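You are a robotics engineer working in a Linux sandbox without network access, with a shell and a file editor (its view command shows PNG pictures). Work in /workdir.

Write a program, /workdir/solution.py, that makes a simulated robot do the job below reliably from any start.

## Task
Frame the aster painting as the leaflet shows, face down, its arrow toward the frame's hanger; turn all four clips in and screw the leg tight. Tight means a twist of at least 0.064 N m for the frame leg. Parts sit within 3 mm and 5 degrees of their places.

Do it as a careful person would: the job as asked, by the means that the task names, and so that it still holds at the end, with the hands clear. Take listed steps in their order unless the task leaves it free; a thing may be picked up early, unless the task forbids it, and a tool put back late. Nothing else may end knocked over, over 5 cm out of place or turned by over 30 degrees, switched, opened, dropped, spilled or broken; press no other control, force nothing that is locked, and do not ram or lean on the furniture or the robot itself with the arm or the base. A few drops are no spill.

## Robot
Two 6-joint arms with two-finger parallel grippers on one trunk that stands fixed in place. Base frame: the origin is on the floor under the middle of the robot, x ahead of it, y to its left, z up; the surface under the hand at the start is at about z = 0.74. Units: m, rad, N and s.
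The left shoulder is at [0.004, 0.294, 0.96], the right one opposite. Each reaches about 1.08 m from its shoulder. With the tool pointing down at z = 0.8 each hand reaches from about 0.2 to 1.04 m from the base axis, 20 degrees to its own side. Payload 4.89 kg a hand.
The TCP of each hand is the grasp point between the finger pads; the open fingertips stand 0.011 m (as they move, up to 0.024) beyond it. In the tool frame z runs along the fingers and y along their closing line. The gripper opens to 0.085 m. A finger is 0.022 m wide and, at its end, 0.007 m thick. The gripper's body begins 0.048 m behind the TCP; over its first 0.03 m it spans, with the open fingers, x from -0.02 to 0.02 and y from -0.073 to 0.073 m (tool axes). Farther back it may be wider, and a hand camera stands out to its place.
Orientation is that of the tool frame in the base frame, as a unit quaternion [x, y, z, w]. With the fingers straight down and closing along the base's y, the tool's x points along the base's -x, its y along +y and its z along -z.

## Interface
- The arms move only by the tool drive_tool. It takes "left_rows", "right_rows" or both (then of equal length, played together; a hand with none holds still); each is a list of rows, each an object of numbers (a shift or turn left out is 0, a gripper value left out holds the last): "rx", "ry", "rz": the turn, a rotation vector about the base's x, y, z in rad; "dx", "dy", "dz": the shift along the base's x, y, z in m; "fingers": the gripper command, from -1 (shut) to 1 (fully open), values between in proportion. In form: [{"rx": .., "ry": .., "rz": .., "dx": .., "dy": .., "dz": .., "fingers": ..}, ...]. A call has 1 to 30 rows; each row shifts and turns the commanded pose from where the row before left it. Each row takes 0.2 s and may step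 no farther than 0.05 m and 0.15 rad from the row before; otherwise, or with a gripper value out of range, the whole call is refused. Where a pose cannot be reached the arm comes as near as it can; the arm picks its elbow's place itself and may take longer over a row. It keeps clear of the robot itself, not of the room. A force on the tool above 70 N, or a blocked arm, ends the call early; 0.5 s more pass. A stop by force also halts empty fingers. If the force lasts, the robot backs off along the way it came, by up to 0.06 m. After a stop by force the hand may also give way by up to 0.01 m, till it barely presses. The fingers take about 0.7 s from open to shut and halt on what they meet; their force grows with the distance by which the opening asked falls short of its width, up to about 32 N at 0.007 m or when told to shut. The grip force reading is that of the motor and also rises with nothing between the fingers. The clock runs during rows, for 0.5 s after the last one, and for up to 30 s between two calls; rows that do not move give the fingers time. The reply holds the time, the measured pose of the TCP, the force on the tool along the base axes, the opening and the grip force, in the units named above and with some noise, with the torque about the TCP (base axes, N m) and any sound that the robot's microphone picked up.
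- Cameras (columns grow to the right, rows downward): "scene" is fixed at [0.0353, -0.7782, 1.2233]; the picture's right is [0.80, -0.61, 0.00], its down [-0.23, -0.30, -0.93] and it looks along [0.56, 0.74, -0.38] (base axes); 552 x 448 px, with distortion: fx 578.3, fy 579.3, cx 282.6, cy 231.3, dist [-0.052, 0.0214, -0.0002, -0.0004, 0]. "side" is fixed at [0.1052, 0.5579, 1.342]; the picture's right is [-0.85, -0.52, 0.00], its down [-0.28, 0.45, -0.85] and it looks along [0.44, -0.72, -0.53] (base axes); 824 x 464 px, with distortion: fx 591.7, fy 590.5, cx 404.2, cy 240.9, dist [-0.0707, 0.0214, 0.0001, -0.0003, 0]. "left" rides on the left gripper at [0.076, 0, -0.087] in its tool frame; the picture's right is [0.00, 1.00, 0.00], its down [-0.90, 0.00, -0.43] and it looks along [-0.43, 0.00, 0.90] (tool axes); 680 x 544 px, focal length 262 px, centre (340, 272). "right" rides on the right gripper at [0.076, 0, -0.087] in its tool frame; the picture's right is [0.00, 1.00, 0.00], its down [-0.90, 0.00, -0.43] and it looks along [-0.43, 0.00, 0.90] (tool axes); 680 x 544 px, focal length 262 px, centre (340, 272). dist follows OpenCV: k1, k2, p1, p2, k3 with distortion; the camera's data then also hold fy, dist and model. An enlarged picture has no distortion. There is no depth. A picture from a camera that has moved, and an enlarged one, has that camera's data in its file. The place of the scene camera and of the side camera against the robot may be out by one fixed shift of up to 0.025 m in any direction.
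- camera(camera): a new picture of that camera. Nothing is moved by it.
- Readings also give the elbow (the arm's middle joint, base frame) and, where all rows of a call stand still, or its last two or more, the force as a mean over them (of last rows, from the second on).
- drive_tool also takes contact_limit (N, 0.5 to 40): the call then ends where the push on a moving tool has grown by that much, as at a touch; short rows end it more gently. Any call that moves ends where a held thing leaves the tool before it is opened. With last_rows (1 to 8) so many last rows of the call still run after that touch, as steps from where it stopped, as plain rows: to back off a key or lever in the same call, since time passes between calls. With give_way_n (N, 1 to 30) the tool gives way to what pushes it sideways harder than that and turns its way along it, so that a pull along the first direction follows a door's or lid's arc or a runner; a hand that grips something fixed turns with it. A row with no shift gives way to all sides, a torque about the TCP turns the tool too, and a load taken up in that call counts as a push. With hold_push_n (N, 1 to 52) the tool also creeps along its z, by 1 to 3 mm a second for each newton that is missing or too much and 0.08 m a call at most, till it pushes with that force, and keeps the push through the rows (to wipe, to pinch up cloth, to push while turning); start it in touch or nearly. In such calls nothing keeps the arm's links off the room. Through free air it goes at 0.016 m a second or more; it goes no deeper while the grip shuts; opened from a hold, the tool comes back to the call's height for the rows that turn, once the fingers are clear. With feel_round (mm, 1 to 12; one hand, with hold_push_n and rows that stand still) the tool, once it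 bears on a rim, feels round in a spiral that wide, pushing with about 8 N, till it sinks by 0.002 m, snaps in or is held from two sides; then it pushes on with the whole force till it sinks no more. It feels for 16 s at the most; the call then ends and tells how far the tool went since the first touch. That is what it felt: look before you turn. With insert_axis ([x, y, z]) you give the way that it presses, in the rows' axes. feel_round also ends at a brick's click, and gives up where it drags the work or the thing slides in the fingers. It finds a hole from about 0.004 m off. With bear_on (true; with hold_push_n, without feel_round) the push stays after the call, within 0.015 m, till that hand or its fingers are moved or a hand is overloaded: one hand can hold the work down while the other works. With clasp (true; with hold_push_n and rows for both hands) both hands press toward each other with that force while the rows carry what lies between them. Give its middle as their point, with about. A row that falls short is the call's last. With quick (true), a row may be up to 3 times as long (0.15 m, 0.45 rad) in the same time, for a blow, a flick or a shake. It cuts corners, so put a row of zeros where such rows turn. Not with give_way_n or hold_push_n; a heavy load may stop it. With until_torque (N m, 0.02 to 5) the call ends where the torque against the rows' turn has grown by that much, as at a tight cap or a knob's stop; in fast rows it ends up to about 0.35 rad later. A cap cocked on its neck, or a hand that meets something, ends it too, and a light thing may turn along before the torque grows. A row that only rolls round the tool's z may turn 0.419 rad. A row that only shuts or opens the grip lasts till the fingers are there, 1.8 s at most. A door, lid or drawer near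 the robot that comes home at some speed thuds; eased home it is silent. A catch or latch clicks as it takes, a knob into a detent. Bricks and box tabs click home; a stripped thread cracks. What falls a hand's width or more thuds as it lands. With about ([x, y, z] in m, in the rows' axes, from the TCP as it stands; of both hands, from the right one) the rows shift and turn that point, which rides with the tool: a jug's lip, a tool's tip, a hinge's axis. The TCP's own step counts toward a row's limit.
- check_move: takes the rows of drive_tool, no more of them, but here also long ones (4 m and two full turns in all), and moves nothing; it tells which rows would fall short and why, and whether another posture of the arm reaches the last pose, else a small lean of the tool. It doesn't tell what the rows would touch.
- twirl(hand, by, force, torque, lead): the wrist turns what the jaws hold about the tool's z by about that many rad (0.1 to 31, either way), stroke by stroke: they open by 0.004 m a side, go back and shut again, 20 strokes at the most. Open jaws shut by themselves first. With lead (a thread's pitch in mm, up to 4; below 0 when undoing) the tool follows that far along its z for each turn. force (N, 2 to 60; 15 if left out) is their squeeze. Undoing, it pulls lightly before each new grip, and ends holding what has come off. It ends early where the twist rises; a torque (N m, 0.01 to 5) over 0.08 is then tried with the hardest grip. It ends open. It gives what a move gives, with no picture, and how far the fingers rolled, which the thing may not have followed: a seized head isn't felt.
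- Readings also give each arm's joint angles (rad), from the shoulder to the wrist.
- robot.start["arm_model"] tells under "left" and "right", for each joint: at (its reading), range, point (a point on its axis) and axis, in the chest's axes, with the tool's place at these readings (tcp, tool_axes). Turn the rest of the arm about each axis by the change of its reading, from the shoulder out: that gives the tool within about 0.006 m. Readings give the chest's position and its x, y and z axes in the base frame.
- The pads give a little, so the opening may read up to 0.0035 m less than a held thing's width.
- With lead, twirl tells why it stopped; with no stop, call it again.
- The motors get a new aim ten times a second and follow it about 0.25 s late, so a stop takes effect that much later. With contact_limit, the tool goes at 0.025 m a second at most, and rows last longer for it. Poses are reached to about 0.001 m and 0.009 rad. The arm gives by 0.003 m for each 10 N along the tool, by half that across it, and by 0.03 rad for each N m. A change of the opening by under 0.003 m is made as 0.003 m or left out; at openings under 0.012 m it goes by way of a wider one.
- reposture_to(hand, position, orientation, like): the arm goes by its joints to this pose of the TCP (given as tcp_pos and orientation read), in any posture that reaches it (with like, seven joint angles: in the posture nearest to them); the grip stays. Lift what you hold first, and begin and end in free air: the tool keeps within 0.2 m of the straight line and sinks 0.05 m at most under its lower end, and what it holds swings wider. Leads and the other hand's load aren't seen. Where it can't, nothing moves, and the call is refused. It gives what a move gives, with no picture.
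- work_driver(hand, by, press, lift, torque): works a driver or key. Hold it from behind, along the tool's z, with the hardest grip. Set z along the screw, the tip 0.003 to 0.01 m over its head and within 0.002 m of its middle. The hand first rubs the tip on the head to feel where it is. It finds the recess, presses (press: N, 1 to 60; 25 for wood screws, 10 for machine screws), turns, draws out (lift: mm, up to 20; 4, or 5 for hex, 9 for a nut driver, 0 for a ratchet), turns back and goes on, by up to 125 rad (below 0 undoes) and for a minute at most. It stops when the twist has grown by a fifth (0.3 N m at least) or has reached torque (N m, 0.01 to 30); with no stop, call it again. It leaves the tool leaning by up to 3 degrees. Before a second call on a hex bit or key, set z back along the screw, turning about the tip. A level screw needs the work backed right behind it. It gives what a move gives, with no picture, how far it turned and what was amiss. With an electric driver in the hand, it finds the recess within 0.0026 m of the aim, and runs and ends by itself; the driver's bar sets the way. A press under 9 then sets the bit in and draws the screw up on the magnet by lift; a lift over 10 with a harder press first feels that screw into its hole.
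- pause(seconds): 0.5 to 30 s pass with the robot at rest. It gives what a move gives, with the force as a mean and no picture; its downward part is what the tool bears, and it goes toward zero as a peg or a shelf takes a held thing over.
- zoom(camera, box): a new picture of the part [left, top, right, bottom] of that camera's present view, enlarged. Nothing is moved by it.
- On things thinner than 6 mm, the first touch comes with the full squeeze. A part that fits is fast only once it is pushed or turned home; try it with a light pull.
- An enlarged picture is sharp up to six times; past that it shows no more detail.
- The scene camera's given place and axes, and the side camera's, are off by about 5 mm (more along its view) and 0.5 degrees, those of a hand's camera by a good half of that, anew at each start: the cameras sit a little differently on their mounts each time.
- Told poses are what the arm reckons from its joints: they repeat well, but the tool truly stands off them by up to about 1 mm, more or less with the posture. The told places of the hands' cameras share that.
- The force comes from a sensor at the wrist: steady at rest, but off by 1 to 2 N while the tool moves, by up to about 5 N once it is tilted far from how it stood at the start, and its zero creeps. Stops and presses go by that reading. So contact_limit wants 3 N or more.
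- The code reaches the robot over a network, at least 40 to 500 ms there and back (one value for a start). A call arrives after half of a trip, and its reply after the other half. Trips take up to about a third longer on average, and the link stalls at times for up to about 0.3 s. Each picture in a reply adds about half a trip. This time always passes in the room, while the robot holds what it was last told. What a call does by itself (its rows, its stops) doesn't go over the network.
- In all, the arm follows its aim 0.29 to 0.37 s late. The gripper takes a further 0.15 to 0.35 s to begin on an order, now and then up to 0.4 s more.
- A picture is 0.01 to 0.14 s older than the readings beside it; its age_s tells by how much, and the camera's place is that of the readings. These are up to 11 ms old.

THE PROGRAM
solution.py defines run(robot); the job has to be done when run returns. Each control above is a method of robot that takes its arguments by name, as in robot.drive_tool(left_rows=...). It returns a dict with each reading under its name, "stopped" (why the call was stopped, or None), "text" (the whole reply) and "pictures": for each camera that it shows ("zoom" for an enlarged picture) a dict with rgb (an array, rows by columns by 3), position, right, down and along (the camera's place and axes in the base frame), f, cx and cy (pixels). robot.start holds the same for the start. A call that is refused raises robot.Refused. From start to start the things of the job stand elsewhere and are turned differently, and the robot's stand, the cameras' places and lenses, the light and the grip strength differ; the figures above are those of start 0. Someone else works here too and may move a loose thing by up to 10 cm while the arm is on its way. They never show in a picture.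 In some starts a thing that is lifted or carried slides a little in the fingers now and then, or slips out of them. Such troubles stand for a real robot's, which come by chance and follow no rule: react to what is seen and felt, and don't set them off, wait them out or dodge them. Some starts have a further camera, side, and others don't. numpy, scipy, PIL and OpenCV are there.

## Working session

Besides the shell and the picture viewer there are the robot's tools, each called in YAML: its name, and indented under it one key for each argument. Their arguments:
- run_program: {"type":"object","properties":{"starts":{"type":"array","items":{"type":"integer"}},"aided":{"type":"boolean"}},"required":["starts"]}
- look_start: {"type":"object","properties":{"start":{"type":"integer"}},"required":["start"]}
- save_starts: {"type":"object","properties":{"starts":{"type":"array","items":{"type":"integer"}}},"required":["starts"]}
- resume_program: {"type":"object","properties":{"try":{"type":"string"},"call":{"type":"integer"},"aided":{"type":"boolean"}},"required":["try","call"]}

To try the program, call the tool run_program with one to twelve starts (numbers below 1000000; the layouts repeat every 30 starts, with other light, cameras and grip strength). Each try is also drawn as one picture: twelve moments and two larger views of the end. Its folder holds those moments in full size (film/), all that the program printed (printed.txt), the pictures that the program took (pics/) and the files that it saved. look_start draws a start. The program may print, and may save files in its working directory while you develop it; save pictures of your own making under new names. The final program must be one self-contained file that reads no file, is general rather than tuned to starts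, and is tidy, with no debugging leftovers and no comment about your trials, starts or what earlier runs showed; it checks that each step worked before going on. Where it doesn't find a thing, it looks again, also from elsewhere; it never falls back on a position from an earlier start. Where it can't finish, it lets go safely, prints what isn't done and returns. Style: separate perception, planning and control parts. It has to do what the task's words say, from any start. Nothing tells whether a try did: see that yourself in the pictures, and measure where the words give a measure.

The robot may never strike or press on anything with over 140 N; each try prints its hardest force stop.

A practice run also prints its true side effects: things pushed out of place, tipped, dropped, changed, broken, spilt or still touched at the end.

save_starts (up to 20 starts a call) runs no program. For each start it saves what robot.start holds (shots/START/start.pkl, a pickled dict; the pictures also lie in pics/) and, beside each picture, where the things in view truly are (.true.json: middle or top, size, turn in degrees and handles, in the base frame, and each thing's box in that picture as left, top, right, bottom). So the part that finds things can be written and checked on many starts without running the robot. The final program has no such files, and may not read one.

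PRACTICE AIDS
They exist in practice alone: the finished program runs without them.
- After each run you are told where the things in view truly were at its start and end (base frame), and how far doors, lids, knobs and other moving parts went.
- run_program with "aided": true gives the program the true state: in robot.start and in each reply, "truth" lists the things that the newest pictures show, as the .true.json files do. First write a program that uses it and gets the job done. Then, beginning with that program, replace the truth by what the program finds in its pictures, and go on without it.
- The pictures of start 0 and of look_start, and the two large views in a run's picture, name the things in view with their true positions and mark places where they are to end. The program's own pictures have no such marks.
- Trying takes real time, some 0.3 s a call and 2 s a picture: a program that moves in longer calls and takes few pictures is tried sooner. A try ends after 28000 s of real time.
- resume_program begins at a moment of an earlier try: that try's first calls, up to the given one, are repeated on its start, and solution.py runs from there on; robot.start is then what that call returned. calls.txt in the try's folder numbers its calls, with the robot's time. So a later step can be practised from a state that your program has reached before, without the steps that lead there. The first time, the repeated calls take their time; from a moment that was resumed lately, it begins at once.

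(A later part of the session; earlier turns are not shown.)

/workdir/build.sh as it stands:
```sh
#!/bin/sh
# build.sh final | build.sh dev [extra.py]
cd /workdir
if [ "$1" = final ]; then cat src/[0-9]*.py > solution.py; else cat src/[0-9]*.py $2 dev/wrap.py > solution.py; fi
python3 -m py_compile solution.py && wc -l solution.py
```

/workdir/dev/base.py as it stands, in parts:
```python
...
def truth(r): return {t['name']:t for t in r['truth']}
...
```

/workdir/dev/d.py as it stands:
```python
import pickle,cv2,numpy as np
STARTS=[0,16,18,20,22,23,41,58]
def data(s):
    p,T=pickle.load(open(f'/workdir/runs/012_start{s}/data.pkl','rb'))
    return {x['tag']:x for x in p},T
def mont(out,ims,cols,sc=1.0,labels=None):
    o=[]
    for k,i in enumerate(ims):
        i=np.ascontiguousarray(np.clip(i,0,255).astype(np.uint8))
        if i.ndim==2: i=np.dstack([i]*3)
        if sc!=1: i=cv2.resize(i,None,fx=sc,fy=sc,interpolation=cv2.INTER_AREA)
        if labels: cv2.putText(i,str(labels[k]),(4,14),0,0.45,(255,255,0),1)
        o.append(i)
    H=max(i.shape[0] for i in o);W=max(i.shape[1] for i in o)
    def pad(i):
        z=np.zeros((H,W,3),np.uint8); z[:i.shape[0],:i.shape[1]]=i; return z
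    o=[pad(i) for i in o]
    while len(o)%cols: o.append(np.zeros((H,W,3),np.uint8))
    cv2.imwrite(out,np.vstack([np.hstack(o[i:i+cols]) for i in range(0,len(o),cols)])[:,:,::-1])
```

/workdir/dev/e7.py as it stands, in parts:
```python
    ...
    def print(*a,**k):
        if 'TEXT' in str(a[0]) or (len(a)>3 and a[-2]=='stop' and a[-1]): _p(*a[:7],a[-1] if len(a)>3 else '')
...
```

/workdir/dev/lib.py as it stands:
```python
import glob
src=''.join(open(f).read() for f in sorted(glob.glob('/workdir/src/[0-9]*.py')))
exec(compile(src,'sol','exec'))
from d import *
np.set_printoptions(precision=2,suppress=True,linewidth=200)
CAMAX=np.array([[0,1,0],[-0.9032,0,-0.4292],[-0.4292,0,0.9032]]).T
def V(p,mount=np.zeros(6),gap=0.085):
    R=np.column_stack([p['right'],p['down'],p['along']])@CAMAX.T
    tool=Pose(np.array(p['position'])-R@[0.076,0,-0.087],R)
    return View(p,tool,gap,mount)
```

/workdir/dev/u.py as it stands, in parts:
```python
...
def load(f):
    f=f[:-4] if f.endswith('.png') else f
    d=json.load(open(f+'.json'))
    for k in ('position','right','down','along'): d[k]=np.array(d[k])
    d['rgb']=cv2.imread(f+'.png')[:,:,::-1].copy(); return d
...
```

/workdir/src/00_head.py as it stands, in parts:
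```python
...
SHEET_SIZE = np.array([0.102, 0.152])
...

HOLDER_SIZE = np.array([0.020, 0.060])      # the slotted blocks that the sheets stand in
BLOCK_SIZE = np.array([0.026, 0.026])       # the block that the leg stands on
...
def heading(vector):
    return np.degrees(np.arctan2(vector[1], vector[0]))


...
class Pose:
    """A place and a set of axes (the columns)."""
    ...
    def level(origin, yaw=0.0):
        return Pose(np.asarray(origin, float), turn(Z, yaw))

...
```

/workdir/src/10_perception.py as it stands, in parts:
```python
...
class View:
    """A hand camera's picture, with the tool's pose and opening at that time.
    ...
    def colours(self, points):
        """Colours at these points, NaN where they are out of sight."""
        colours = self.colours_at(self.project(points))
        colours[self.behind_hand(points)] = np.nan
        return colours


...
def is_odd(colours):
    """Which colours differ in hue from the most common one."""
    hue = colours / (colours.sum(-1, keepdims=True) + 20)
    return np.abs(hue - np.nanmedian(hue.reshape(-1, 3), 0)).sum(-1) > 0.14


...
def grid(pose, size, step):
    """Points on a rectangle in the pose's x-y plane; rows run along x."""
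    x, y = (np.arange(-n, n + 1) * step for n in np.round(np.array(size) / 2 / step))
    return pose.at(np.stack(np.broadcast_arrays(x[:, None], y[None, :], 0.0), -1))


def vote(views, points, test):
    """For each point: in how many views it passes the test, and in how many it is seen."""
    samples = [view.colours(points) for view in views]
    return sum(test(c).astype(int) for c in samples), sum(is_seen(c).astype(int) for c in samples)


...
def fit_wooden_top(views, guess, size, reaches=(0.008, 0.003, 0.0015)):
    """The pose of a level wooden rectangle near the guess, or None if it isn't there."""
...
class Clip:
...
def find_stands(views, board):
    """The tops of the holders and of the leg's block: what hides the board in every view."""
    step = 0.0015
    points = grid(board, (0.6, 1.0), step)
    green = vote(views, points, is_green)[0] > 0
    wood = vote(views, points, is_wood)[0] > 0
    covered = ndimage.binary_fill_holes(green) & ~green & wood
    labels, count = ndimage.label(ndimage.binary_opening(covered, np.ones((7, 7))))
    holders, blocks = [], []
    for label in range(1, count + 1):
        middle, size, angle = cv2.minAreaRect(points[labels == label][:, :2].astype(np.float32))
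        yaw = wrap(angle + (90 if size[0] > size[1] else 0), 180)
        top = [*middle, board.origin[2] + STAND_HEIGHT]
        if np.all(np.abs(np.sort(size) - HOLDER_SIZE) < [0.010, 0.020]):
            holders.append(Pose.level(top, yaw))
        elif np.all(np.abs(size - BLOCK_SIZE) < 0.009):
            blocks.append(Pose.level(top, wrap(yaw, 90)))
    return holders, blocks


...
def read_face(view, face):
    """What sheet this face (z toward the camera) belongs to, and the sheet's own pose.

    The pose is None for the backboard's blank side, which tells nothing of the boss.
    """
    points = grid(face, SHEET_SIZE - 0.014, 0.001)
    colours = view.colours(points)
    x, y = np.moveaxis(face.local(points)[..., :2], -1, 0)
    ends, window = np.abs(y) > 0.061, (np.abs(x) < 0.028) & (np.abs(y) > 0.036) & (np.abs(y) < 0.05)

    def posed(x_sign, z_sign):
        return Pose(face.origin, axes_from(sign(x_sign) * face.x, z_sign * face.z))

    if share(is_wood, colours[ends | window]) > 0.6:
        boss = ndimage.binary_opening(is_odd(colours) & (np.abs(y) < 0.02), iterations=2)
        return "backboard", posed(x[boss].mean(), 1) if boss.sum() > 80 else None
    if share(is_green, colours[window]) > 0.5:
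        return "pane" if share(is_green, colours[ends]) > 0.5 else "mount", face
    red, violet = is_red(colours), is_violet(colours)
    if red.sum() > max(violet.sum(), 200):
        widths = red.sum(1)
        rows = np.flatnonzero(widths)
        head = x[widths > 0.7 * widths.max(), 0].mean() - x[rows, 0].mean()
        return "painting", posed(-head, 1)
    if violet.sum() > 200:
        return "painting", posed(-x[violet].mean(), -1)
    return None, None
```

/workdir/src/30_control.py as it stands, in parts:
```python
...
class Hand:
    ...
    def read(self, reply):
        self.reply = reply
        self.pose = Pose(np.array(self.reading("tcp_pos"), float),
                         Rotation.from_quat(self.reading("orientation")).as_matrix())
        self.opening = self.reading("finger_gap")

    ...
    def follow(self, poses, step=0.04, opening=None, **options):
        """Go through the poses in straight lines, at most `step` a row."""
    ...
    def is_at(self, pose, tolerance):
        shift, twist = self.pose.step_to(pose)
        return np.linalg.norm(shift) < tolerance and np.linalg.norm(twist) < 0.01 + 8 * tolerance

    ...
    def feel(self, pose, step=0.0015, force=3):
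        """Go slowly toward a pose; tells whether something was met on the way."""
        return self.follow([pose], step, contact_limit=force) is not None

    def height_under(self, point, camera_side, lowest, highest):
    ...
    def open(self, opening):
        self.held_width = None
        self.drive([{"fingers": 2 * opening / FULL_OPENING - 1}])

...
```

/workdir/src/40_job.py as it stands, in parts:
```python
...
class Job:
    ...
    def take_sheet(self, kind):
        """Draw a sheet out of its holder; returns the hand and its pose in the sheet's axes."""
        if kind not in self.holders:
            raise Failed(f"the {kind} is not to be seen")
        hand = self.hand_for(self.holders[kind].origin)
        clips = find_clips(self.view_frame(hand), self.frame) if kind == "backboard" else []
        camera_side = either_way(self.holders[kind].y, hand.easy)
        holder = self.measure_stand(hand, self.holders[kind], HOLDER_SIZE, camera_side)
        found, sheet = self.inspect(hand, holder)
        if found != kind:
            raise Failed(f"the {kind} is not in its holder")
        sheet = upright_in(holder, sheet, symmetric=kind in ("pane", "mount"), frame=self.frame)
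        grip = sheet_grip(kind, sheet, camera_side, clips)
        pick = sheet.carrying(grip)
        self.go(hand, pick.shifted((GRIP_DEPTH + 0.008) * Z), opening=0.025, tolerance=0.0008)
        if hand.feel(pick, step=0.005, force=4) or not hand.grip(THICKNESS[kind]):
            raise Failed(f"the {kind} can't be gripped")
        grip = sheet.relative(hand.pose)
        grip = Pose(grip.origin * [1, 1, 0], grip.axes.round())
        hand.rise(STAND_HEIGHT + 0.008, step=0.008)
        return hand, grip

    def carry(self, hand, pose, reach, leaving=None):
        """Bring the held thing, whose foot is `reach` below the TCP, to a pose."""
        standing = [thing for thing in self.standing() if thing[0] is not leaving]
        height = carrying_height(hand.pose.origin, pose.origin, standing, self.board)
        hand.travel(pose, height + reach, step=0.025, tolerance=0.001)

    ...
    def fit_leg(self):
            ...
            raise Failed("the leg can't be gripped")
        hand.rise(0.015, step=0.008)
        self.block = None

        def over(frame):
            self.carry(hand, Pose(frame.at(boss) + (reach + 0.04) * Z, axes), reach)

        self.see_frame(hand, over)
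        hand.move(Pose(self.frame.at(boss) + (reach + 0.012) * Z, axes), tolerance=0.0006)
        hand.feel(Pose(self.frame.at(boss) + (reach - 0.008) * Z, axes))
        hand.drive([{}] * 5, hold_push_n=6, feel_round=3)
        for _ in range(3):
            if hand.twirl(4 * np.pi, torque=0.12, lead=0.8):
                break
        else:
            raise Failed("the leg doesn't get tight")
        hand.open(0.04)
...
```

```bash
cd /workdir; wc -l src/*; grep -E "^    =|take_sheet|lay_down|check_seat|T (acr|win|picture frame \[)" runs/013_start1/log.txt | sed -E 's/ M\[[^]]*\]//; s/lay_in>//; s/drive //' | cut -c1-230 | sed -n 1,85p
```

```text
  127 src/00_head.py
  417 src/10_perception.py
  169 src/20_planning.py
  123 src/30_control.py
  314 src/40_job.py
 1150 total
      T acrylic pane [0.345, -0.275, 0.799] -90.0 90
      T window mount [0.48, 0.205, 0.799] -90.0 90
      T picture frame [0.45, -0.035, 0.757] -90.0 0
    = spot_frame P([455. -33. 764.] x[ 0.999 -0.052  0.   ] z[0. 0. 1.])
    = spot_board P([424. -34. 748.] x[1. 0. 0.] z[0. 0. 1.])
    = calibrate [[-0.0002 -0.0021  0.003   0.0013  0.0022  0.0044], P([450.8 -34.6 764.6] x[1.    0.002 0.   ] z[0. 0. 1.])]
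    = height 0.7481
    = calibrate [[-0.0002 -0.002   0.0036  0.0023  0.0018  0.0052], P([450.7 -34.6 764.1] x[1.    0.001 0.   ] z[0. 0. 1.])]
    = calibrate [[-0.0015 -0.0022 -0.0002 -0.0008 -0.0025 -0.0048], P([449.6 -34.  765.1] x[ 1.    -0.001  0.   ] z[0. 0. 1.])]
    = height 0.7481
    = calibrate [[-0.0017 -0.0022  0.0007  0.0004 -0.0017 -0.0057], P([449.6 -34.  764.1] x[ 1. -0.  0.] z[0. 0. 1.])]
    = find_stands [[P([345.3 206.  760.1] x[1. 0. 0.] z[0. 0. 1.]), P([ 343.7 -274.   760.1] x[1. 0. 0.] z[0. 0. 1.]), P([480.3 207.5 760.1] x[1. 0. 0.] z[0. 0. 1.])], [P([ 310.  -103.8  760.1] x[1. 0. 0.] z[0. 0. 1.])]]
    = find_stands [[P([344.5 208.2 760.1] x[1. 0. 0.] z[0. 0. 1.]), P([ 343.7 -277.   760.1] x[1. 0. 0.] z[0. 0. 1.]), P([481.  208.2 760.1] x[1. 0. 0.] z[0. 0. 1.])], [P([ 310.  -103.8  760.1] x[1. 0. 0.] z[0. 0. 1.])]]
    = find_stands [[P([344.5 207.5 760.1] x[1. 0. 0.] z[0. 0. 1.]), P([ 343.7 -276.2  760.1] x[1. 0. 0.] z[0. 0. 1.]), P([481.  207.5 760.1] x[1. 0. 0.] z[0. 0. 1.])], [P([ 310.  -103.   760.1] x[1. 0. 0.] z[0. 0. 1.])]]
    = fit_standing P([342.2 205.2 799. ] x[-0.045  0.     0.999] z[-0.999  0.    -0.045])
    = read_face [backboard, P([342.2 205.2 799. ] x[-0.045  0.     0.999] z[-0.999  0.    -0.045])]
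    = fit_standing P([481.3 207.2 799.1] x[0.006 0.    1.   ] z[-1.     0.     0.006])
    = read_face [mount, P([481.3 207.2 799.1] x[0.006 0.    1.   ] z[-1.     0.     0.006])]
    = fit_standing P([ 343.7 -274.1  799.1] x[-0.001  0.     1.   ] z[-1.     0.    -0.001])
    = read_face [pane, P([ 343.7 -274.1  799.1] x[-0.001  0.     1.   ] z[-1.     0.    -0.001])]
80 <lambda>>take_sheet>measure_stand r t155 p[ 343.8 -199.9  932.8] F[0.4, -0.1, 0.5] gap 85.2/0 q7 -1.3
81 <lambda>>take_sheet>measure_stand camer
    = fit_wooden_top None
82 <lambda>>take_sheet>measure_stand r t157 p[ 343.8 -200.   932.9] F[0.5, 0.1, 0.5] gap 85.2/0 q7 -1.3
83 <lambda>>take_sheet>measure_stand camer
    = fit_wooden_top None
84 <lambda>>take_sheet>inspect r t161 p[ 329.2 -276.5  953.4] F[0.5, 0.2, 0.3] gap 85.2/0 q7 0.0
85 <lambda>>take_sheet>inspect camer
    = fit_standing P([ 343.4 -274.1  799.1] x[-0.006  0.     1.   ] z[-1.     0.    -0.006])
    = read_face [pane, P([ 343.4 -274.1  799.1] x[-0.006  0.     1.   ] z[-1.     0.    -0.006])]
86 <lambda>>take_sheet r t166 p[ 343.7 -275.   881.7] F[0.5, 0.2, 0.2] gap 25.2/0 q7 -1.5
87 <lambda>>take_sheet r t167 p[ 343.7 -273.5  881.8] F[0.7, 0.1, 0.4] gap 25.2/0 q7 -1.5
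88 <lambda>>take_sheet r t169 p[ 343.7 -274.2  856.4] F[0.4, 0.0, 0.4] gap 25.2/0 q7 -1.5
89 <lambda>>take_sheet r t171 p[ 343.8 -274.2  856.4] F[1.0, 0.1, 0.4] gap 1.9/37 q7 -1.5
90 <lambda>>take_sheet r t172 p[ 343.5 -274.   876.1] F[0.4, -0.2, -0.6] gap 1.9/36 q7 -1.5
91 <lambda>>lay_down>see_frame>over>carry r t176 p[449.4 -34.  899.2] F[0.1, 0.3, 0.0] gap 1.9/36 q7 -0.7
92 <lambda>>lay_down>see_frame camer
      T acrylic pane [0.449, -0.035, 0.842] -107.0 90
    = fit_wooden_top P([449.6 -34.3 764.1] x[ 1. -0.  0.] z[0. 0. 1.])
93 <lambda>>lay_down r t177 p[449.  -34.3 880.7] F[0.4, 0.1, -0.1] gap 1.9/37 q7 -0.7
94 <lambda>>lay_down r t182 p[449.3 -34.1 862.5] F[0.3, -0.3, 0.7] gap 1.9/37 q7 -0.7
95 <lambda>>lay_down r t185 p[449.4 -34.5 863.3] F[-0.2, 1.0, -0.1] gap 1.9/37 q7 -1.0
96 <lambda>>lay_down r t186 p[449.3 -31.7 863.4] F[0.4, -1.0, 0.3] gap 1.9/36 q7 -1.0
97 <lambda>>lay_down camer
      T acrylic pane [0.45, -0.033, 0.806] -90.0 90
      T picture frame [0.45, -0.034, 0.757] -90.0 0
    = fit_wooden_top P([449.4 -33.3 764.1] x[1.    0.003 0.   ] z[0. 0. 1.])
98 <lambda>>lay_down r t190 p[446.  -32.8 849.5] F[0.1, -1.4, 0.6] gap 1.9/36 q7 -1.0
99 <lambda>>lay_down r t191 p[445.9 -32.8 849.4] F[0.0, -1.2, 0.5] gap 19.9/0 q7 -1.0
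100 <lambda>>lay_down r t197 p[388.9 -32.3 795.8] F[0.1, -1.4, 0.8] gap 19.9/0 q7 -0.9
101 <lambda>>lay_down r t198 p[389.  -32.4 835.8] F[-0.7, -1.5, 0.3] gap 19.9/0 q7 -0.9
102 <lambda>>check_seat>view_frame>see_frame><lambda> r t201 p[449.7  12.6 897. ] F[0.3, 0.0, 0.4] gap 84.8/0 q7 -1.0
103 <lambda>>check_seat>view_frame>see_frame camer
      T acrylic pane [0.45, -0.034, 0.755] -90.0 0
    = fit_wooden_top P([449.5 -32.9 764.1] x[1.    0.002 0.   ] z[0. 0. 1.])
104 <lambda>>check_seat r t204 p[488.6  25.8 795.5] F[0.3, 0.0, 0.4] gap 0.0/24 q7 -1.0
105 <lambda>>check_seat r t208 p[490.   26.1 779.5] F[0.0, -0.1, 1.0] gap 0.0/33 q7 -1.0 || stopped in row 13 (right hand): the force on the tool changed by as much as was asked; the commanded pose now lies on the row's line, as f
    = height 0.7558
106 <lambda>>check_seat r t210 p[409.7 -92.  795.3] F[0.5, 0.3, -0.1] gap 0.0/24 q7 -1.1
107 <lambda>>check_seat r t213 p[409.8 -90.3 779.7] F[0.3, 0.0, 1.1] gap 0.0/33 q7 -1.1 || stopped in row 14 (right hand): the force on the tool changed by as much as was asked; the commanded pose now lies on the row's line, as fa
    = height 0.7560
108 <lambda>>take_sheet>hand_for>take_turn>park r t217 p[ 424.  -384.3 1048.6] F[0.0, 0.4, 0.1] gap 0.0/24 q7 -0.3
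109 <lambda>>take_sheet>measure_stand l t221 p[481.3 131.2 933.7] F[-0.3, 1.2, 0.9] gap 85.2/0 q7 -1.2
110 <lambda>>take_sheet>measure_stand camer
    = fit_wooden_top None
111 <lambda>>take_sheet>measure_stand l t223 p[481.5 131.3 932.5] F[-0.4, 1.1, 0.3] gap 85.2/0 q7 -1.2
112 <lambda>>take_sheet>measure_stand camer
    = fit_wooden_top None
113 <lambda>>take_sheet>inspect l t227 p[466.9 206.5 953.7] F[0.1, 0.4, 0.1] gap 85.2/0 q7 0.2
114 <lambda>>take_sheet>inspect camer
    = fit_standing P([481.2 207.2 799.1] x[0.004 0.    1.   ] z[-1.     0.     0.004])
    = read_face [mount, P([481.2 207.2 799.1] x[0.004 0.    1.   ] z[-1.     0.     0.004])]
115 <lambda>>take_sheet l t232 p[480.9 208.2 881.5] F[-0.4, 1.0, 0.6] gap 25.2/0 q7 -1.4
116 <lambda>>take_sheet l t233 p[481.4 207.6 881.3] F[-0.5, 1.0, 0.7] gap 25.2/0 q7 -1.4
117 <lambda>>take_sheet l t235 p[480.5 206.8 856.5] F[0.2, 1.4, 0.4] gap 25.2/0 q7 -1.4
118 <lambda>>take_sheet l t237 p[480.4 206.9 856.4] F[-0.3, 1.4, 0.6] gap 1.9/36 q7 -1.4
119 <lambda>>take_sheet l t238 p[480.5 206.8 876.6] F[-0.6, 0.8, -0.1] gap 1.9/37 q7 -1.4
120 <lambda>>lay_down>see_frame>over>carry l t242 p[449.7 -33.6 899.4] F[0.5, 1.4, 0.3] gap 1.9/37 q7 -0.6
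121 <lambda>>lay_down>see_frame camer
      T window mount [0.449, -0.035, 0.842] -73.0 90
    = fit_wooden_top P([450.5 -33.4 764.1] x[1.    0.003 0.   ] z[0. 0. 1.])
122 <lambda>>lay_down l t243 p[450.7 -34.  880.4] F[0.4, 1.2, 0.7] gap 1.9/36 q7 -0.6
123 <lambda>>lay_down l t248 p[450.6 -34.2 866. ] F[0.4, 0.8, 0.3] gap 1.9/36 q7 -0.6
124 <lambda>>lay_down l t250 p[450.4 -33.1 865.7] F[-0.5, 0.5, 0.3] gap 1.9/36 q7 -0.9
125 <lambda>>lay_down l t252 p[451.  -35.9 865.3] F[-0.1, 4.0, 1.2] gap 1.9/37 q7 -0.9
```

```bash
cd /workdir/dev; cat >> lib.py <<'EOF'
import json,os
def views(run):
    """views of a dev run, in order; each has .n .where .truth"""
    d=glob.glob(f'/workdir/runs/{run}*')[0] if not os.path.isdir(f'/workdir/runs/{run}') else f'/workdir/runs/{run}'
    meta=pickle.load(open(d+'/views.pkl','rb'))
    fs=sorted(f for f in glob.glob(d+'/pics/*.png') if not os.path.basename(f).startswith('000'))
    fs=fs[len(fs)-len(meta):] if len(fs)>len(meta) else fs
    out=[]
    for m,f in zip(meta,fs):
        out.append(Lazy(m,f))
    return out
class Lazy:
    def __init__(s,m,f): s.m=m; s.f=f; s.n=m['n']; s.where=m['where']; s.truth=m['truth']; s.name=m['name']
    def __call__(s):
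        m=s.m; p=dict(rgb=cv2.imread(s.f)[:,:,::-1],f=262.5,cx=340.,cy=272.,position=m['told'][0],right=m['told'][1][:,0],down=m['told'][1][:,1],along=m['told'][1][:,2])
        j=json.load(open(s.f[:-4]+'.json')); p.update(f=j['f'],cx=j['cx'],cy=j['cy'])
        assert np.allclose(j['position'],p['position'],atol=1e-3),s.f
        v=View(p,Pose(*m['tool']),m['opening'],m['mount']); v.raw=p['rgb']; return v
EOF
cat > t8.py <<'EOF'
from lib import *
L=views('013_start1')
sv=[l() for l in L if l.where.endswith('survey')][:6]
board=Pose.level([0.424,-0.034,0.7481])
pts=grid(board,(0.4,0.9),0.0015)
g=vote(sv,pts,is_green)[0]; w=vote(sv,pts,is_wood)[0]
ims=[np.dstack([(w>0)*150,g*40,g*0])]+[np.nan_to_num(v.colours(pts)) for v in sv[:3]]
for l in L:
    if 'measure_stand' in l.where and l.n in(81,110):
        v=l(); c=np.array([0.3437,-0.276,0.76]) if l.n==81 else np.array([0.481,0.2075,0.76])
        ims.append(np.nan_to_num(v.colours(grid(Pose.level(c),(0.05,0.11),0.0002))))
mont('../tmp/m1.png',ims,2)
EOF
python3 t8.py
```

```text
(no output)
```

View /workdir/tmp/m1.png

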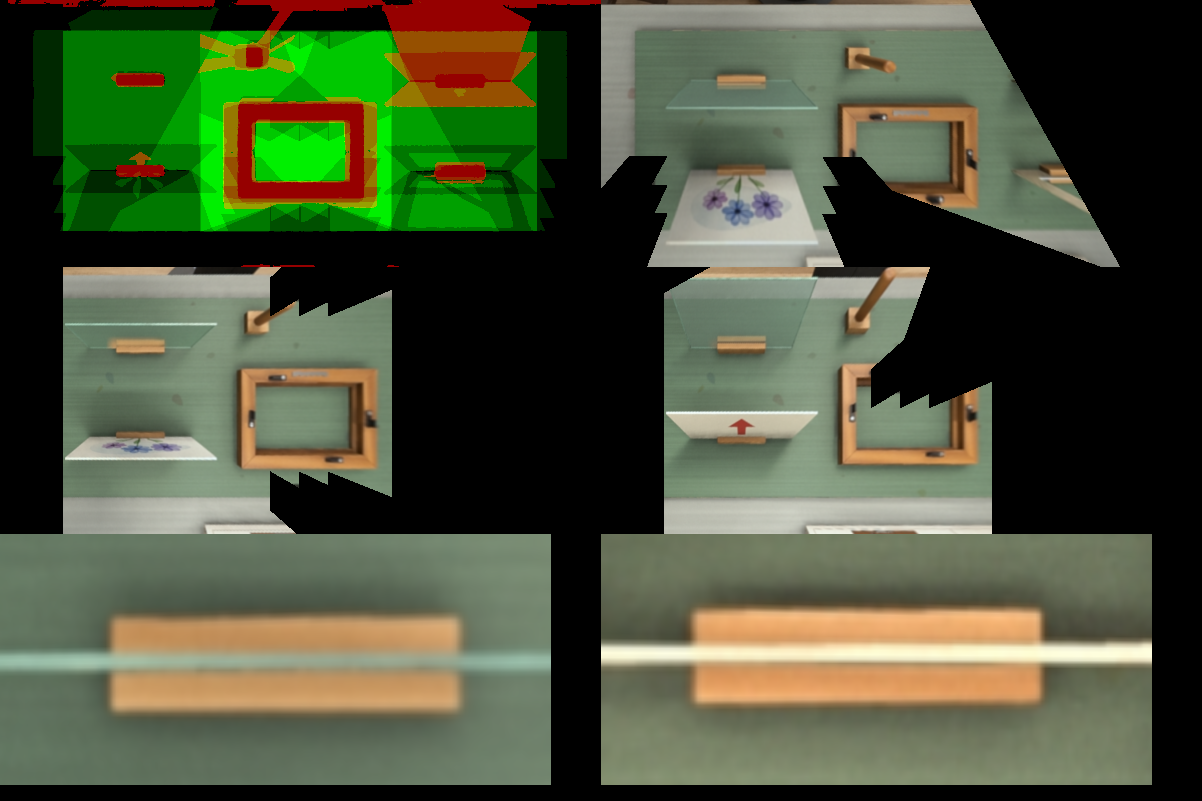

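```bash
cd /workdir; sed -i 's/HOLDER_SIZE = np.array(\[0.020, 0.060\])/HOLDER_SIZE = np.array([0.0195, 0.07])/' src/00_head.py; python3 - <<'EOF'
s=open('src/10_perception.py').read()
s=s.replace("""    covered = ndimage.binary_fill_holes(green) & ~green & wood
    labels, count = ndimage.label(ndimage.binary_opening(covered, np.ones((7, 7))))""","""    covered = ndimage.binary_closing(ndimage.binary_fill_holes(green) & ~green & wood, np.ones((5, 5)))
    labels, count = ndimage.label(ndimage.binary_opening(covered, np.ones((6, 6))))""")
open('src/10_perception.py','w').write(s)
s=open('src/40_job.py').read()
s=s.replace("tolerance=0.0008","tolerance=0.001").replace("tolerance=0.0006","tolerance=0.001")
open('src/40_job.py','w').write(s)
EOF
cd dev; cat > t8.py <<'EOF'
from lib import *
L=views('013_start1')
sv=[l() for l in L if l.where.endswith('survey')][:6]
board=Pose.level([0.424,-0.034,0.7481])
H,B=find_stands(sv,board); print([h.origin*1e3 for h in H],[h.origin*1e3 for h in B])
for l in L:
    if 'measure_stand' in l.where and l.n in(81,110):
        v=l(); c=np.array([0.3437,-0.276,0.76]) if l.n==81 else np.array([0.481,0.2075,0.76])
        f=fit_wooden_top([v],Pose.level(c),HOLDER_SIZE,(0.005,0.002,0.001)); print(f.origin*1e3,heading(f.x))
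pts=grid(board,(0.4,0.9),0.0015)
g=vote(sv,pts,is_green)[0]>0; w=vote(sv,pts,is_wood)[0]>0
mont('../tmp/m1.png',[np.dstack([w*200,g*100,ndimage.binary_fill_holes(g)*100])],1,2)
EOF
python3 t8.py;  python3 t5.py 2>&1 | grep holders| cut -c1-190
```

```text
[array([ 343.  , -274.75,  760.1 ]), array([345.25, 205.25, 760.1 ]), array([ 480.25, -274.75,  760.1 ]), array([480.25, 206.75, 760.1 ])] [array([ 310. , -103. ,  760.1])]
[ 344.65 -274.15  760.  ] 0.20339975787677528
[480.42 205.66 760.  ] -0.06449294511279027
0 holders [[-106.0, 241.0, 0], [-105.0, -238.0, 0], [29.0, 242.0, 0], [31.0, -238.0, 0]] blocks [[-140.0, -68.0]] 0.5s
16 holders [[-107.0, -244.0, 0], [-106.0, 239.0, 0], [28.0, -243.0, 0], [30.0, 240.0, 0]] blocks [[-141.0, -70.0]] 0.6s
18 holders [[-105.0, 241.0, 0], [-104.0, -241.0, 0], [31.0, 242.0, 0], [31.0, -240.0, 0]] blocks [[-139.0, -70.0]] 0.6s
20 holders [[-105.0, -239.0, 0], [-106.0, 240.0, 0], [30.0, -240.0, 0], [32.0, 239.0, 0]] blocks [[-142.0, -71.0]] 0.6s
22 holders [[-106.0, 240.0, 0], [-105.0, -239.0, 0], [29.0, 242.0, 0], [31.0, -240.0, 0]] blocks [[-139.0, -70.0]] 0.6s
23 holders [[-106.0, 241.0, 0], [-105.0, -242.0, 0], [29.0, 242.0, 0], [30.0, -241.0, 0]] blocks [[-140.0, -70.0]] 0.6s
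41 holders [[-105.0, -243.0, 0], [-104.0, 239.0, 0], [30.0, -241.0, 0], [31.0, 240.0, 0]] blocks [[-140.0, -70.0]] 0.6s
58 holders [[-107.0, 241.0, 0], [-107.0, -238.0, 0], [28.0, 242.0, 0], [29.0, -239.0, 0]] blocks [[-142.0, -69.0]] 0.6s
```

View /workdir/tmp/m1.png

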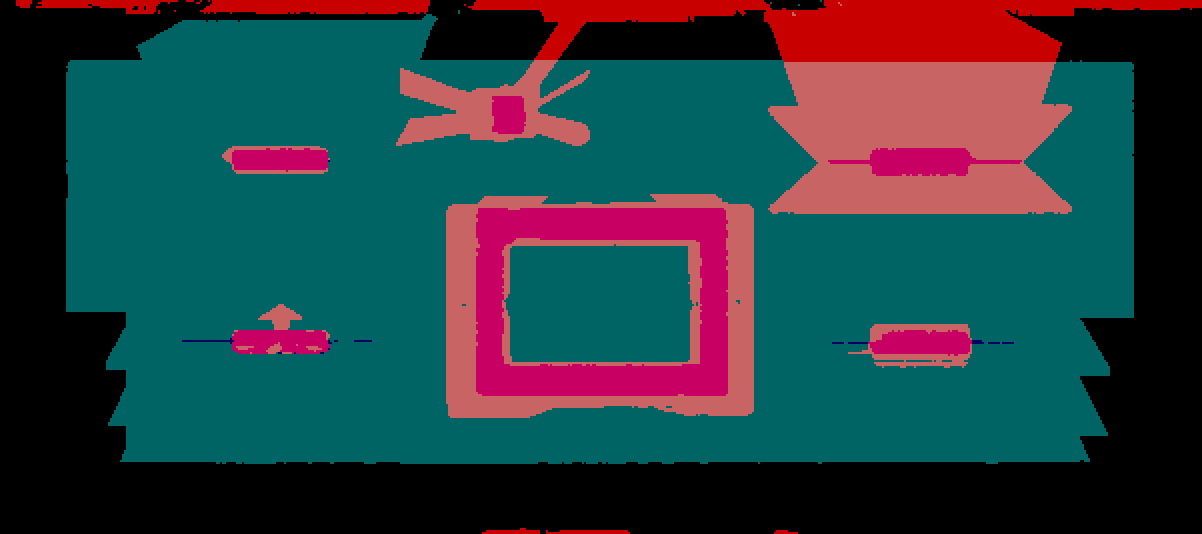

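```bash
cd /workdir; ./build.sh dev
```

```text
1213 solution.py
```

run_program:
  starts: [1,18,20,5]
  aided: true

```text
start 1: the program ran to its end; ended at 358 s after 163 calls; force stops 0; side effects: none; picture: runs/014_start1/film.png
truly, at the start (base frame, m): acrylic pane middle [0.345, -0.275, 0.799], turned -90.0 degrees; window mount middle [0.48, 0.205, 0.799], turned -90.0 degrees; aster painting middle [0.48, -0.275, 0.799], turned -90.0 degrees; frame backboard middle [0.341, 0.205, 0.799], turned -90.0 degrees; frame leg middle [0.31, -0.105, 0.788], turned -90.0 degrees; picture frame leaflet middle [0.709, 0.033, 0.873], turned -90.0 degrees; left turn clip middle [0.452, 0.048, 0.767], turned to 0.0 degrees (shut 0.0, open 90.0); far turn clip middle [0.508, -0.003, 0.767], turned to 0.0 degrees (shut 0.0, open 90.0); picture frame middle [0.45, -0.035, 0.757], turned -90.0 degrees; picture frame drawing board middle [0.42, -0.035, 0.75], turned -90.0 degrees; right turn clip middle [0.448, -0.118, 0.767], turned to 0.0 degrees (shut 0.0, open 90.0); near turn clip middle [0.392, -0.083, 0.767], turned to 0.0 degrees (shut 0.0, open 90.0)
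truly, at the end (base frame, m): acrylic pane middle [0.45, -0.034, 0.755], turned -90.0 degrees; window mount middle [0.45, -0.035, 0.757], turned -90.0 degrees; aster painting middle [0.45, -0.034, 0.759], turned -90.0 degrees; frame backboard middle [0.449, -0.035, 0.764], turned -90.0 degrees; frame leg middle [0.31, -0.105, 0.788], turned -90.0 degrees; right turn clip middle [0.447, -0.118, 0.767], turned to 0.0 degrees (shut 0.0, open 90.0); left turn clip middle [0.453, 0.048, 0.767], turned to 0.0 degrees (shut 0.0, open 90.0); near turn clip middle [0.391, -0.083, 0.767], turned to 0.0 degrees (shut 0.0, open 90.0); far turn clip middle [0.508, -0.004, 0.767], turned to 0.0 degrees (shut 0.0, open 90.0)
truly, parts that move: left turn clip turns from 0 (shut) to 90 (open) degrees: 0 at the start, 0 to 0 on the way, 0 at the end; far turn clip turns from 0 (shut) to 90 (open) degrees: 0 at the start, 0 to 0 on the way, 0 at the end; right turn clip turns from 0 (shut) to 90 (open) degrees: 0 at the start, 0 to 0 on the way, 0 at the end; near turn clip turns from 0 (shut) to 90 (open) degrees: 0 at the start, 0 to 0 on the way, 0 at the end
Stopped: the backboard doesn't lie the right way round. Not done: laying in the backboard, turning the clips in, screwing the leg on.

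start 18: the program ran to its end; ended at 393 s after 163 calls; force stops 0; side effects: none; picture: runs/014_start18/film.png
truly, at the start (base frame, m): acrylic pane middle [0.295, -0.275, 0.799], turned -90.0 degrees; window mount middle [0.43, 0.205, 0.799], turned -90.0 degrees; aster painting middle [0.43, -0.275, 0.799], turned -90.0 degrees; frame backboard middle [0.291, 0.205, 0.799], turned -90.0 degrees; frame leg middle [0.26, -0.105, 0.788], turned -90.0 degrees; light switch rocker middle [0.985, 0.3, 1.143], turned to 7.0 degrees (shut -7.0, open 7.0); picture frame leaflet middle [0.681, -0.089, 0.873], turned -85.0 degrees; far turn clip middle [0.458, -0.003, 0.767], turned to 0.0 degrees (shut 0.0, open 90.0); left turn clip middle [0.402, 0.048, 0.767], turned to 0.0 degrees (shut 0.0, open 90.0)
truly, at the end (base frame, m): acrylic pane middle [0.4, -0.031, 0.755], turned -90.0 degrees; window mount middle [0.401, -0.032, 0.757], turned -90.0 degrees; aster painting middle [0.4, -0.031, 0.759], turned -90.0 degrees; frame backboard middle [0.399, -0.032, 0.764], turned -90.0 degrees; frame leg middle [0.26, -0.105, 0.788], turned -90.0 degrees; right turn clip middle [0.397, -0.114, 0.767], turned to 0.0 degrees (shut 0.0, open 90.0); left turn clip middle [0.402, 0.052, 0.767], turned to 0.0 degrees (shut 0.0, open 90.0); near turn clip middle [0.342, -0.08, 0.767], turned to 0.0 degrees (shut 0.0, open 90.0); far turn clip middle [0.458, 0.0, 0.767], turned to 0.0 degrees (shut 0.0, open 90.0)
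truly, parts that move: light switch rocker turns from -7 (shut) to 7 (open) degrees: 7 at the start, 7 to 7 on the way, 7 at the end; far turn clip turns from 0 (shut) to 90 (open) degrees: 0 at the start, 0 to 0 on the way, 0 at the end; left turn clip turns from 0 (shut) to 90 (open) degrees: 0 at the start, 0 to 0 on the way, 0 at the end; right turn clip turns from 0 (shut) to 90 (open) degrees: 0 at the start, 0 to 0 on the way, 0 at the end; near turn clip turns from 0 (shut) to 90 (open) degrees: 0 at the start, 0 to 0 on the way, 0 at the end
Stopped: the backboard doesn't lie the right way round. Not done: laying in the backboard, turning the clips in, screwing the leg on.

start 20: the program ran to its end; ended at 378 s after 165 calls; force stops 0; side effects: none; picture: runs/014_start20/film.png
truly, at the start (base frame, m): acrylic pane middle [0.295, -0.225, 0.799], turned -90.0 degrees; window mount middle [0.43, 0.255, 0.799], turned -90.0 degrees; aster painting middle [0.43, -0.225, 0.799], turned -90.0 degrees; frame backboard middle [0.291, 0.255, 0.799], turned -90.0 degrees; frame leg middle [0.26, -0.055, 0.788], turned -90.0 degrees; picture frame leaflet middle [0.662, 0.089, 0.873], turned -91.0 degrees; right turn clip middle [0.398, -0.068, 0.767], turned to 0.0 degrees (shut 0.0, open 90.0); far turn clip middle [0.458, 0.047, 0.767], turned to 0.0 degrees (shut 0.0, open 90.0); near turn clip middle [0.342, -0.033, 0.767], turned to 0.0 degrees (shut 0.0, open 90.0); picture frame middle [0.4, 0.015, 0.757], turned -90.0 degrees; picture frame drawing board middle [0.37, 0.015, 0.75], turned -90.0 degrees; left turn clip middle [0.402, 0.098, 0.767], turned to 0.0 degrees (shut 0.0, open 90.0)
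truly, at the end (base frame, m): acrylic pane middle [0.4, 0.012, 0.755], turned -90.0 degrees; window mount middle [0.4, 0.013, 0.757], turned -90.0 degrees; aster painting middle [0.4, 0.011, 0.759], turned -90.0 degrees; frame backboard middle [0.399, 0.012, 0.764], turned -90.0 degrees; frame leg middle [0.26, -0.055, 0.788], turned -90.0 degrees; right turn clip middle [0.397, -0.071, 0.767], turned to 0.0 degrees (shut 0.0, open 90.0); left turn clip middle [0.402, 0.095, 0.767], turned to 0.0 degrees (shut 0.0, open 90.0); near turn clip middle [0.342, -0.037, 0.767], turned to 0.0 degrees (shut 0.0, open 90.0); far turn clip middle [0.458, 0.043, 0.767], turned to 0.0 degrees (shut 0.0, open 90.0)
truly, parts that move: right turn clip turns from 0 (shut) to 90 (open) degrees: 0 at the start, 0 to 0 on the way, 0 at the end; far turn clip turns from 0 (shut) to 90 (open) degrees: 0 at the start, 0 to 0 on the way, 0 at the end; near turn clip turns from 0 (shut) to 90 (open) degrees: 0 at the start, 0 to 0 on the way, 0 at the end; left turn clip turns from 0 (shut) to 90 (open) degrees: 0 at the start, 0 to 0 on the way, 0 at the end
Stopped: the backboard doesn't lie the right way round. Not done: laying in the backboard, turning the clips in, screwing the leg on.

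start 5: the program ran to its end; ended at 174 s after 80 calls; force stops 0; side effects: none; picture: runs/014_start5/film.png
truly, at the start (base frame, m): acrylic pane middle [0.295, -0.225, 0.799], turned -90.0 degrees; window mount middle [0.43, 0.255, 0.799], turned -90.0 degrees; aster painting middle [0.43, -0.225, 0.799], turned -90.0 degrees; frame backboard middle [0.291, 0.255, 0.799], turned -90.0 degrees; frame leg middle [0.26, -0.055, 0.788], turned -90.0 degrees; picture frame leaflet middle [0.642, 0.012, 0.873], turned -90.0 degrees; right turn clip middle [0.398, -0.068, 0.767], turned to 0.0 degrees (shut 0.0, open 90.0); far turn clip middle [0.458, 0.047, 0.767], turned to 0.0 degrees (shut 0.0, open 90.0); near turn clip middle [0.342, -0.033, 0.767], turned to 0.0 degrees (shut 0.0, open 90.0); picture frame middle [0.4, 0.015, 0.757], turned -90.0 degrees; picture frame drawing board middle [0.37, 0.015, 0.75], turned -90.0 degrees; left turn clip middle [0.402, 0.098, 0.767], turned to 0.0 degrees (shut 0.0, open 90.0)
truly, at the end (base frame, m): acrylic pane middle [0.401, 0.017, 0.755], turned -90.0 degrees; window mount middle [0.43, 0.255, 0.799], turned -90.0 degrees; aster painting middle [0.43, -0.225, 0.799], turned -90.0 degrees; frame backboard middle [0.29, 0.255, 0.799], turned -90.0 degrees; frame leg middle [0.26, -0.055, 0.788], turned -90.0 degrees; right turn clip middle [0.398, -0.067, 0.767], turned to 0.0 degrees (shut 0.0, open 90.0); left turn clip middle [0.403, 0.099, 0.767], turned to 0.0 degrees (shut 0.0, open 90.0); near turn clip middle [0.342, -0.033, 0.767], turned to 0.0 degrees (shut 0.0, open 90.0); far turn clip middle [0.458, 0.047, 0.767], turned to 0.0 degrees (shut 0.0, open 90.0)
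truly, parts that move: right turn clip turns from 0 (shut) to 90 (open) degrees: 0 at the start, 0 to 0 on the way, 0 at the end; far turn clip turns from 0 (shut) to 90 (open) degrees: 0 at the start, 0 to 0 on the way, 0 at the end; near turn clip turns from 0 (shut) to 90 (open) degrees: 0 at the start, 0 to 0 on the way, 0 at the end; left turn clip turns from 0 (shut) to 90 (open) degrees: 0 at the start, 0 to 0 on the way, 0 at the end
Stopped: the pane doesn't lie flat in the frame. Not done: laying in the pane, laying in the mount, laying in the painting, laying in the backboard, turning the clips in, screwing the leg on.
```

```bash
cd /workdir; grep -E "^    =|check_seat|T (acr|picture frame \[)" runs/014_start5/log.txt | sed -E 's/ M\[[^]]*\]//; s/lay_in>//; s/drive //' | cut -c1-200 | tail -14; grep -E "= height" runs/014_start{1,18,20,5}/log.txt | awk '{printf "%s ", $NF} END{print ""}'; cd dev; cat > t9.py <<'EOF'
from lib import *
ims=[]
for r in ('014_start1','014_start18','014_start20'):
    l=[l for l in views(r) if 'check_seat' in l.where][-1]; v=l()
    F=np.array(l.truth['picture frame']['centre']); F[2]=0.763
    c=v.colours(grid(Pose.level(F),SHEET_SIZE-0.014,0.0004)); ims+= [c,is_odd(c)*255]
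    print(read_face(v,Pose.level(F)))
mont('../tmp/m1.png',ims,4)
EOF
python3 t9.py
```

```text
    = fit_wooden_top P([400.6  14.4 764.3] x[1.    0.001 0.   ] z[0. 0. 1.])
      T acrylic pane [0.401, 0.016, 0.806] -90.0 90
      T picture frame [0.4, 0.016, 0.757] -90.0 0
    = fit_wooden_top P([400.7  15.  764.3] x[1.    0.001 0.   ] z[0. 0. 1.])
73 <lambda>>check_seat>view_frame>see_frame><lambda> r t155 p[400.4  61.5 897.4] F[-0.8, -0.3, 0.0] gap 85.1/0 q7 -0.8
74 <lambda>>check_seat>view_frame>see_frame camer
      T acrylic pane [0.401, 0.017, 0.755] -90.0 0
    = fit_wooden_top P([401.1  15.4 764.3] x[1.    0.001 0.   ] z[0. 0. 1.])
75 <lambda>>check_seat r t159 p[441.1  73.3 794.7] F[-0.2, 0.5, 0.2] gap 0.0/18 q7 -0.9
76 <lambda>>check_seat r t162 p[441.3  73.6 781.6] F[-0.4, 0.2, 0.1] gap 0.0/18 q7 -0.9 || stopped in row 12 (right hand): the force on the tool changed by as much as was asked; the commanded pose now
    = height 0.7579
77 <lambda>>check_seat r t164 p[361.  -43.6 794.8] F[0.2, -0.3, -0.1] gap 0.0/18 q7 -1.0
78 <lambda>>check_seat r t168 p[361.3 -42.1 780. ] F[-0.2, 1.0, 0.6] gap 0.0/12 q7 -1.0 || stopped in row 13 (right hand): the force on the tool changed by as much as was asked; the commanded pose now
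    = height 0.7563
0.7478 0.7478 0.7560 0.7560 0.7576 0.7579 0.7599 0.7600 0.7626 0.7627 0.7483 0.7483 0.7562 0.7562 0.7581 0.7580 0.7600 0.7598 0.7626 0.7627 0.7476 0.7484 0.7563 0.7567 0.7574 0.7574 0.7600 0.7598 0.7622 0.7622 0.7478 0.7483 0.7579 0.7563 
('backboard', None)
('backboard', None)
('backboard', None)
```

View /workdir/tmp/m1.png

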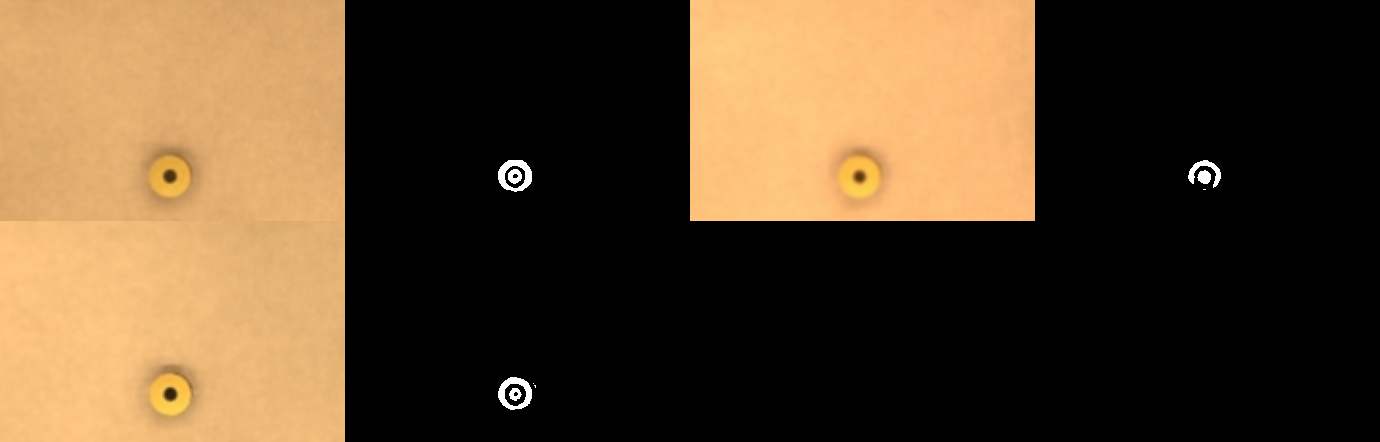

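```bash
cd /workdir; python3 - <<'EOF'
s=open('src/10_perception.py').read()
s=s.replace(".sum(-1) > 0.14",".sum(-1) > 0.09")
s=s.replace("""        boss = ndimage.binary_opening(is_odd(colours) & (np.abs(y) < 0.02), iterations=2)
        return "backboard", posed(x[boss].mean(), 1) if boss.sum() > 80 else None""","""        odd = ndimage.binary_closing(is_odd(colours), iterations=2)
        labels, _ = ndimage.label(ndimage.binary_opening(odd, iterations=2))
        for label, box in enumerate(ndimage.find_objects(labels), 1):
            blob = labels == label
            if blob.sum() > 60 and np.abs(y[box]).max() < 0.02:
                return "backboard", posed(x[blob].mean(), 1)
        return "backboard", None""")
open('src/10_perception.py','w').write(s)
s=open('src/30_control.py').read()
s=s.replace('''        """Go slowly toward a pose; tells whether something was met on the way."""
        return self.follow([pose], step, contact_limit=force) is not None
''','''        """Go slowly toward a pose; tells whether something firm was met on the way."""
        for _ in range(5):
            before = self.pose
            if self.follow([pose], step, contact_limit=force) is None:
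                return False
            if self.is_at(before, 0.0008):
                break
            step = min(step, 0.001)
        return True
''')
open('src/30_control.py','w').write(s)
EOF
cd dev; python3 t9.py | cut -c1-150; python3 t5.py | grep -c "backboard (array(\[-0.,.*1.\]), array(\[-1"; cd ..; ./build.sh dev
```

```text
('backboard', Pose(origin=array([ 0.45, -0.04,  0.76]), axes=array([[1., 0., 0.],
       [0., 1., 0.],
       [0., 0., 1.]])))
('backboard', Pose(origin=array([ 0.4 , -0.03,  0.76]), axes=array([[1., 0., 0.],
       [0., 1., 0.],
       [0., 0., 1.]])))
('backboard', Pose(origin=array([0.4 , 0.01, 0.76]), axes=array([[1., 0., 0.],
       [0., 1., 0.],
       [0., 0., 1.]])))
8
1225 solution.py
```

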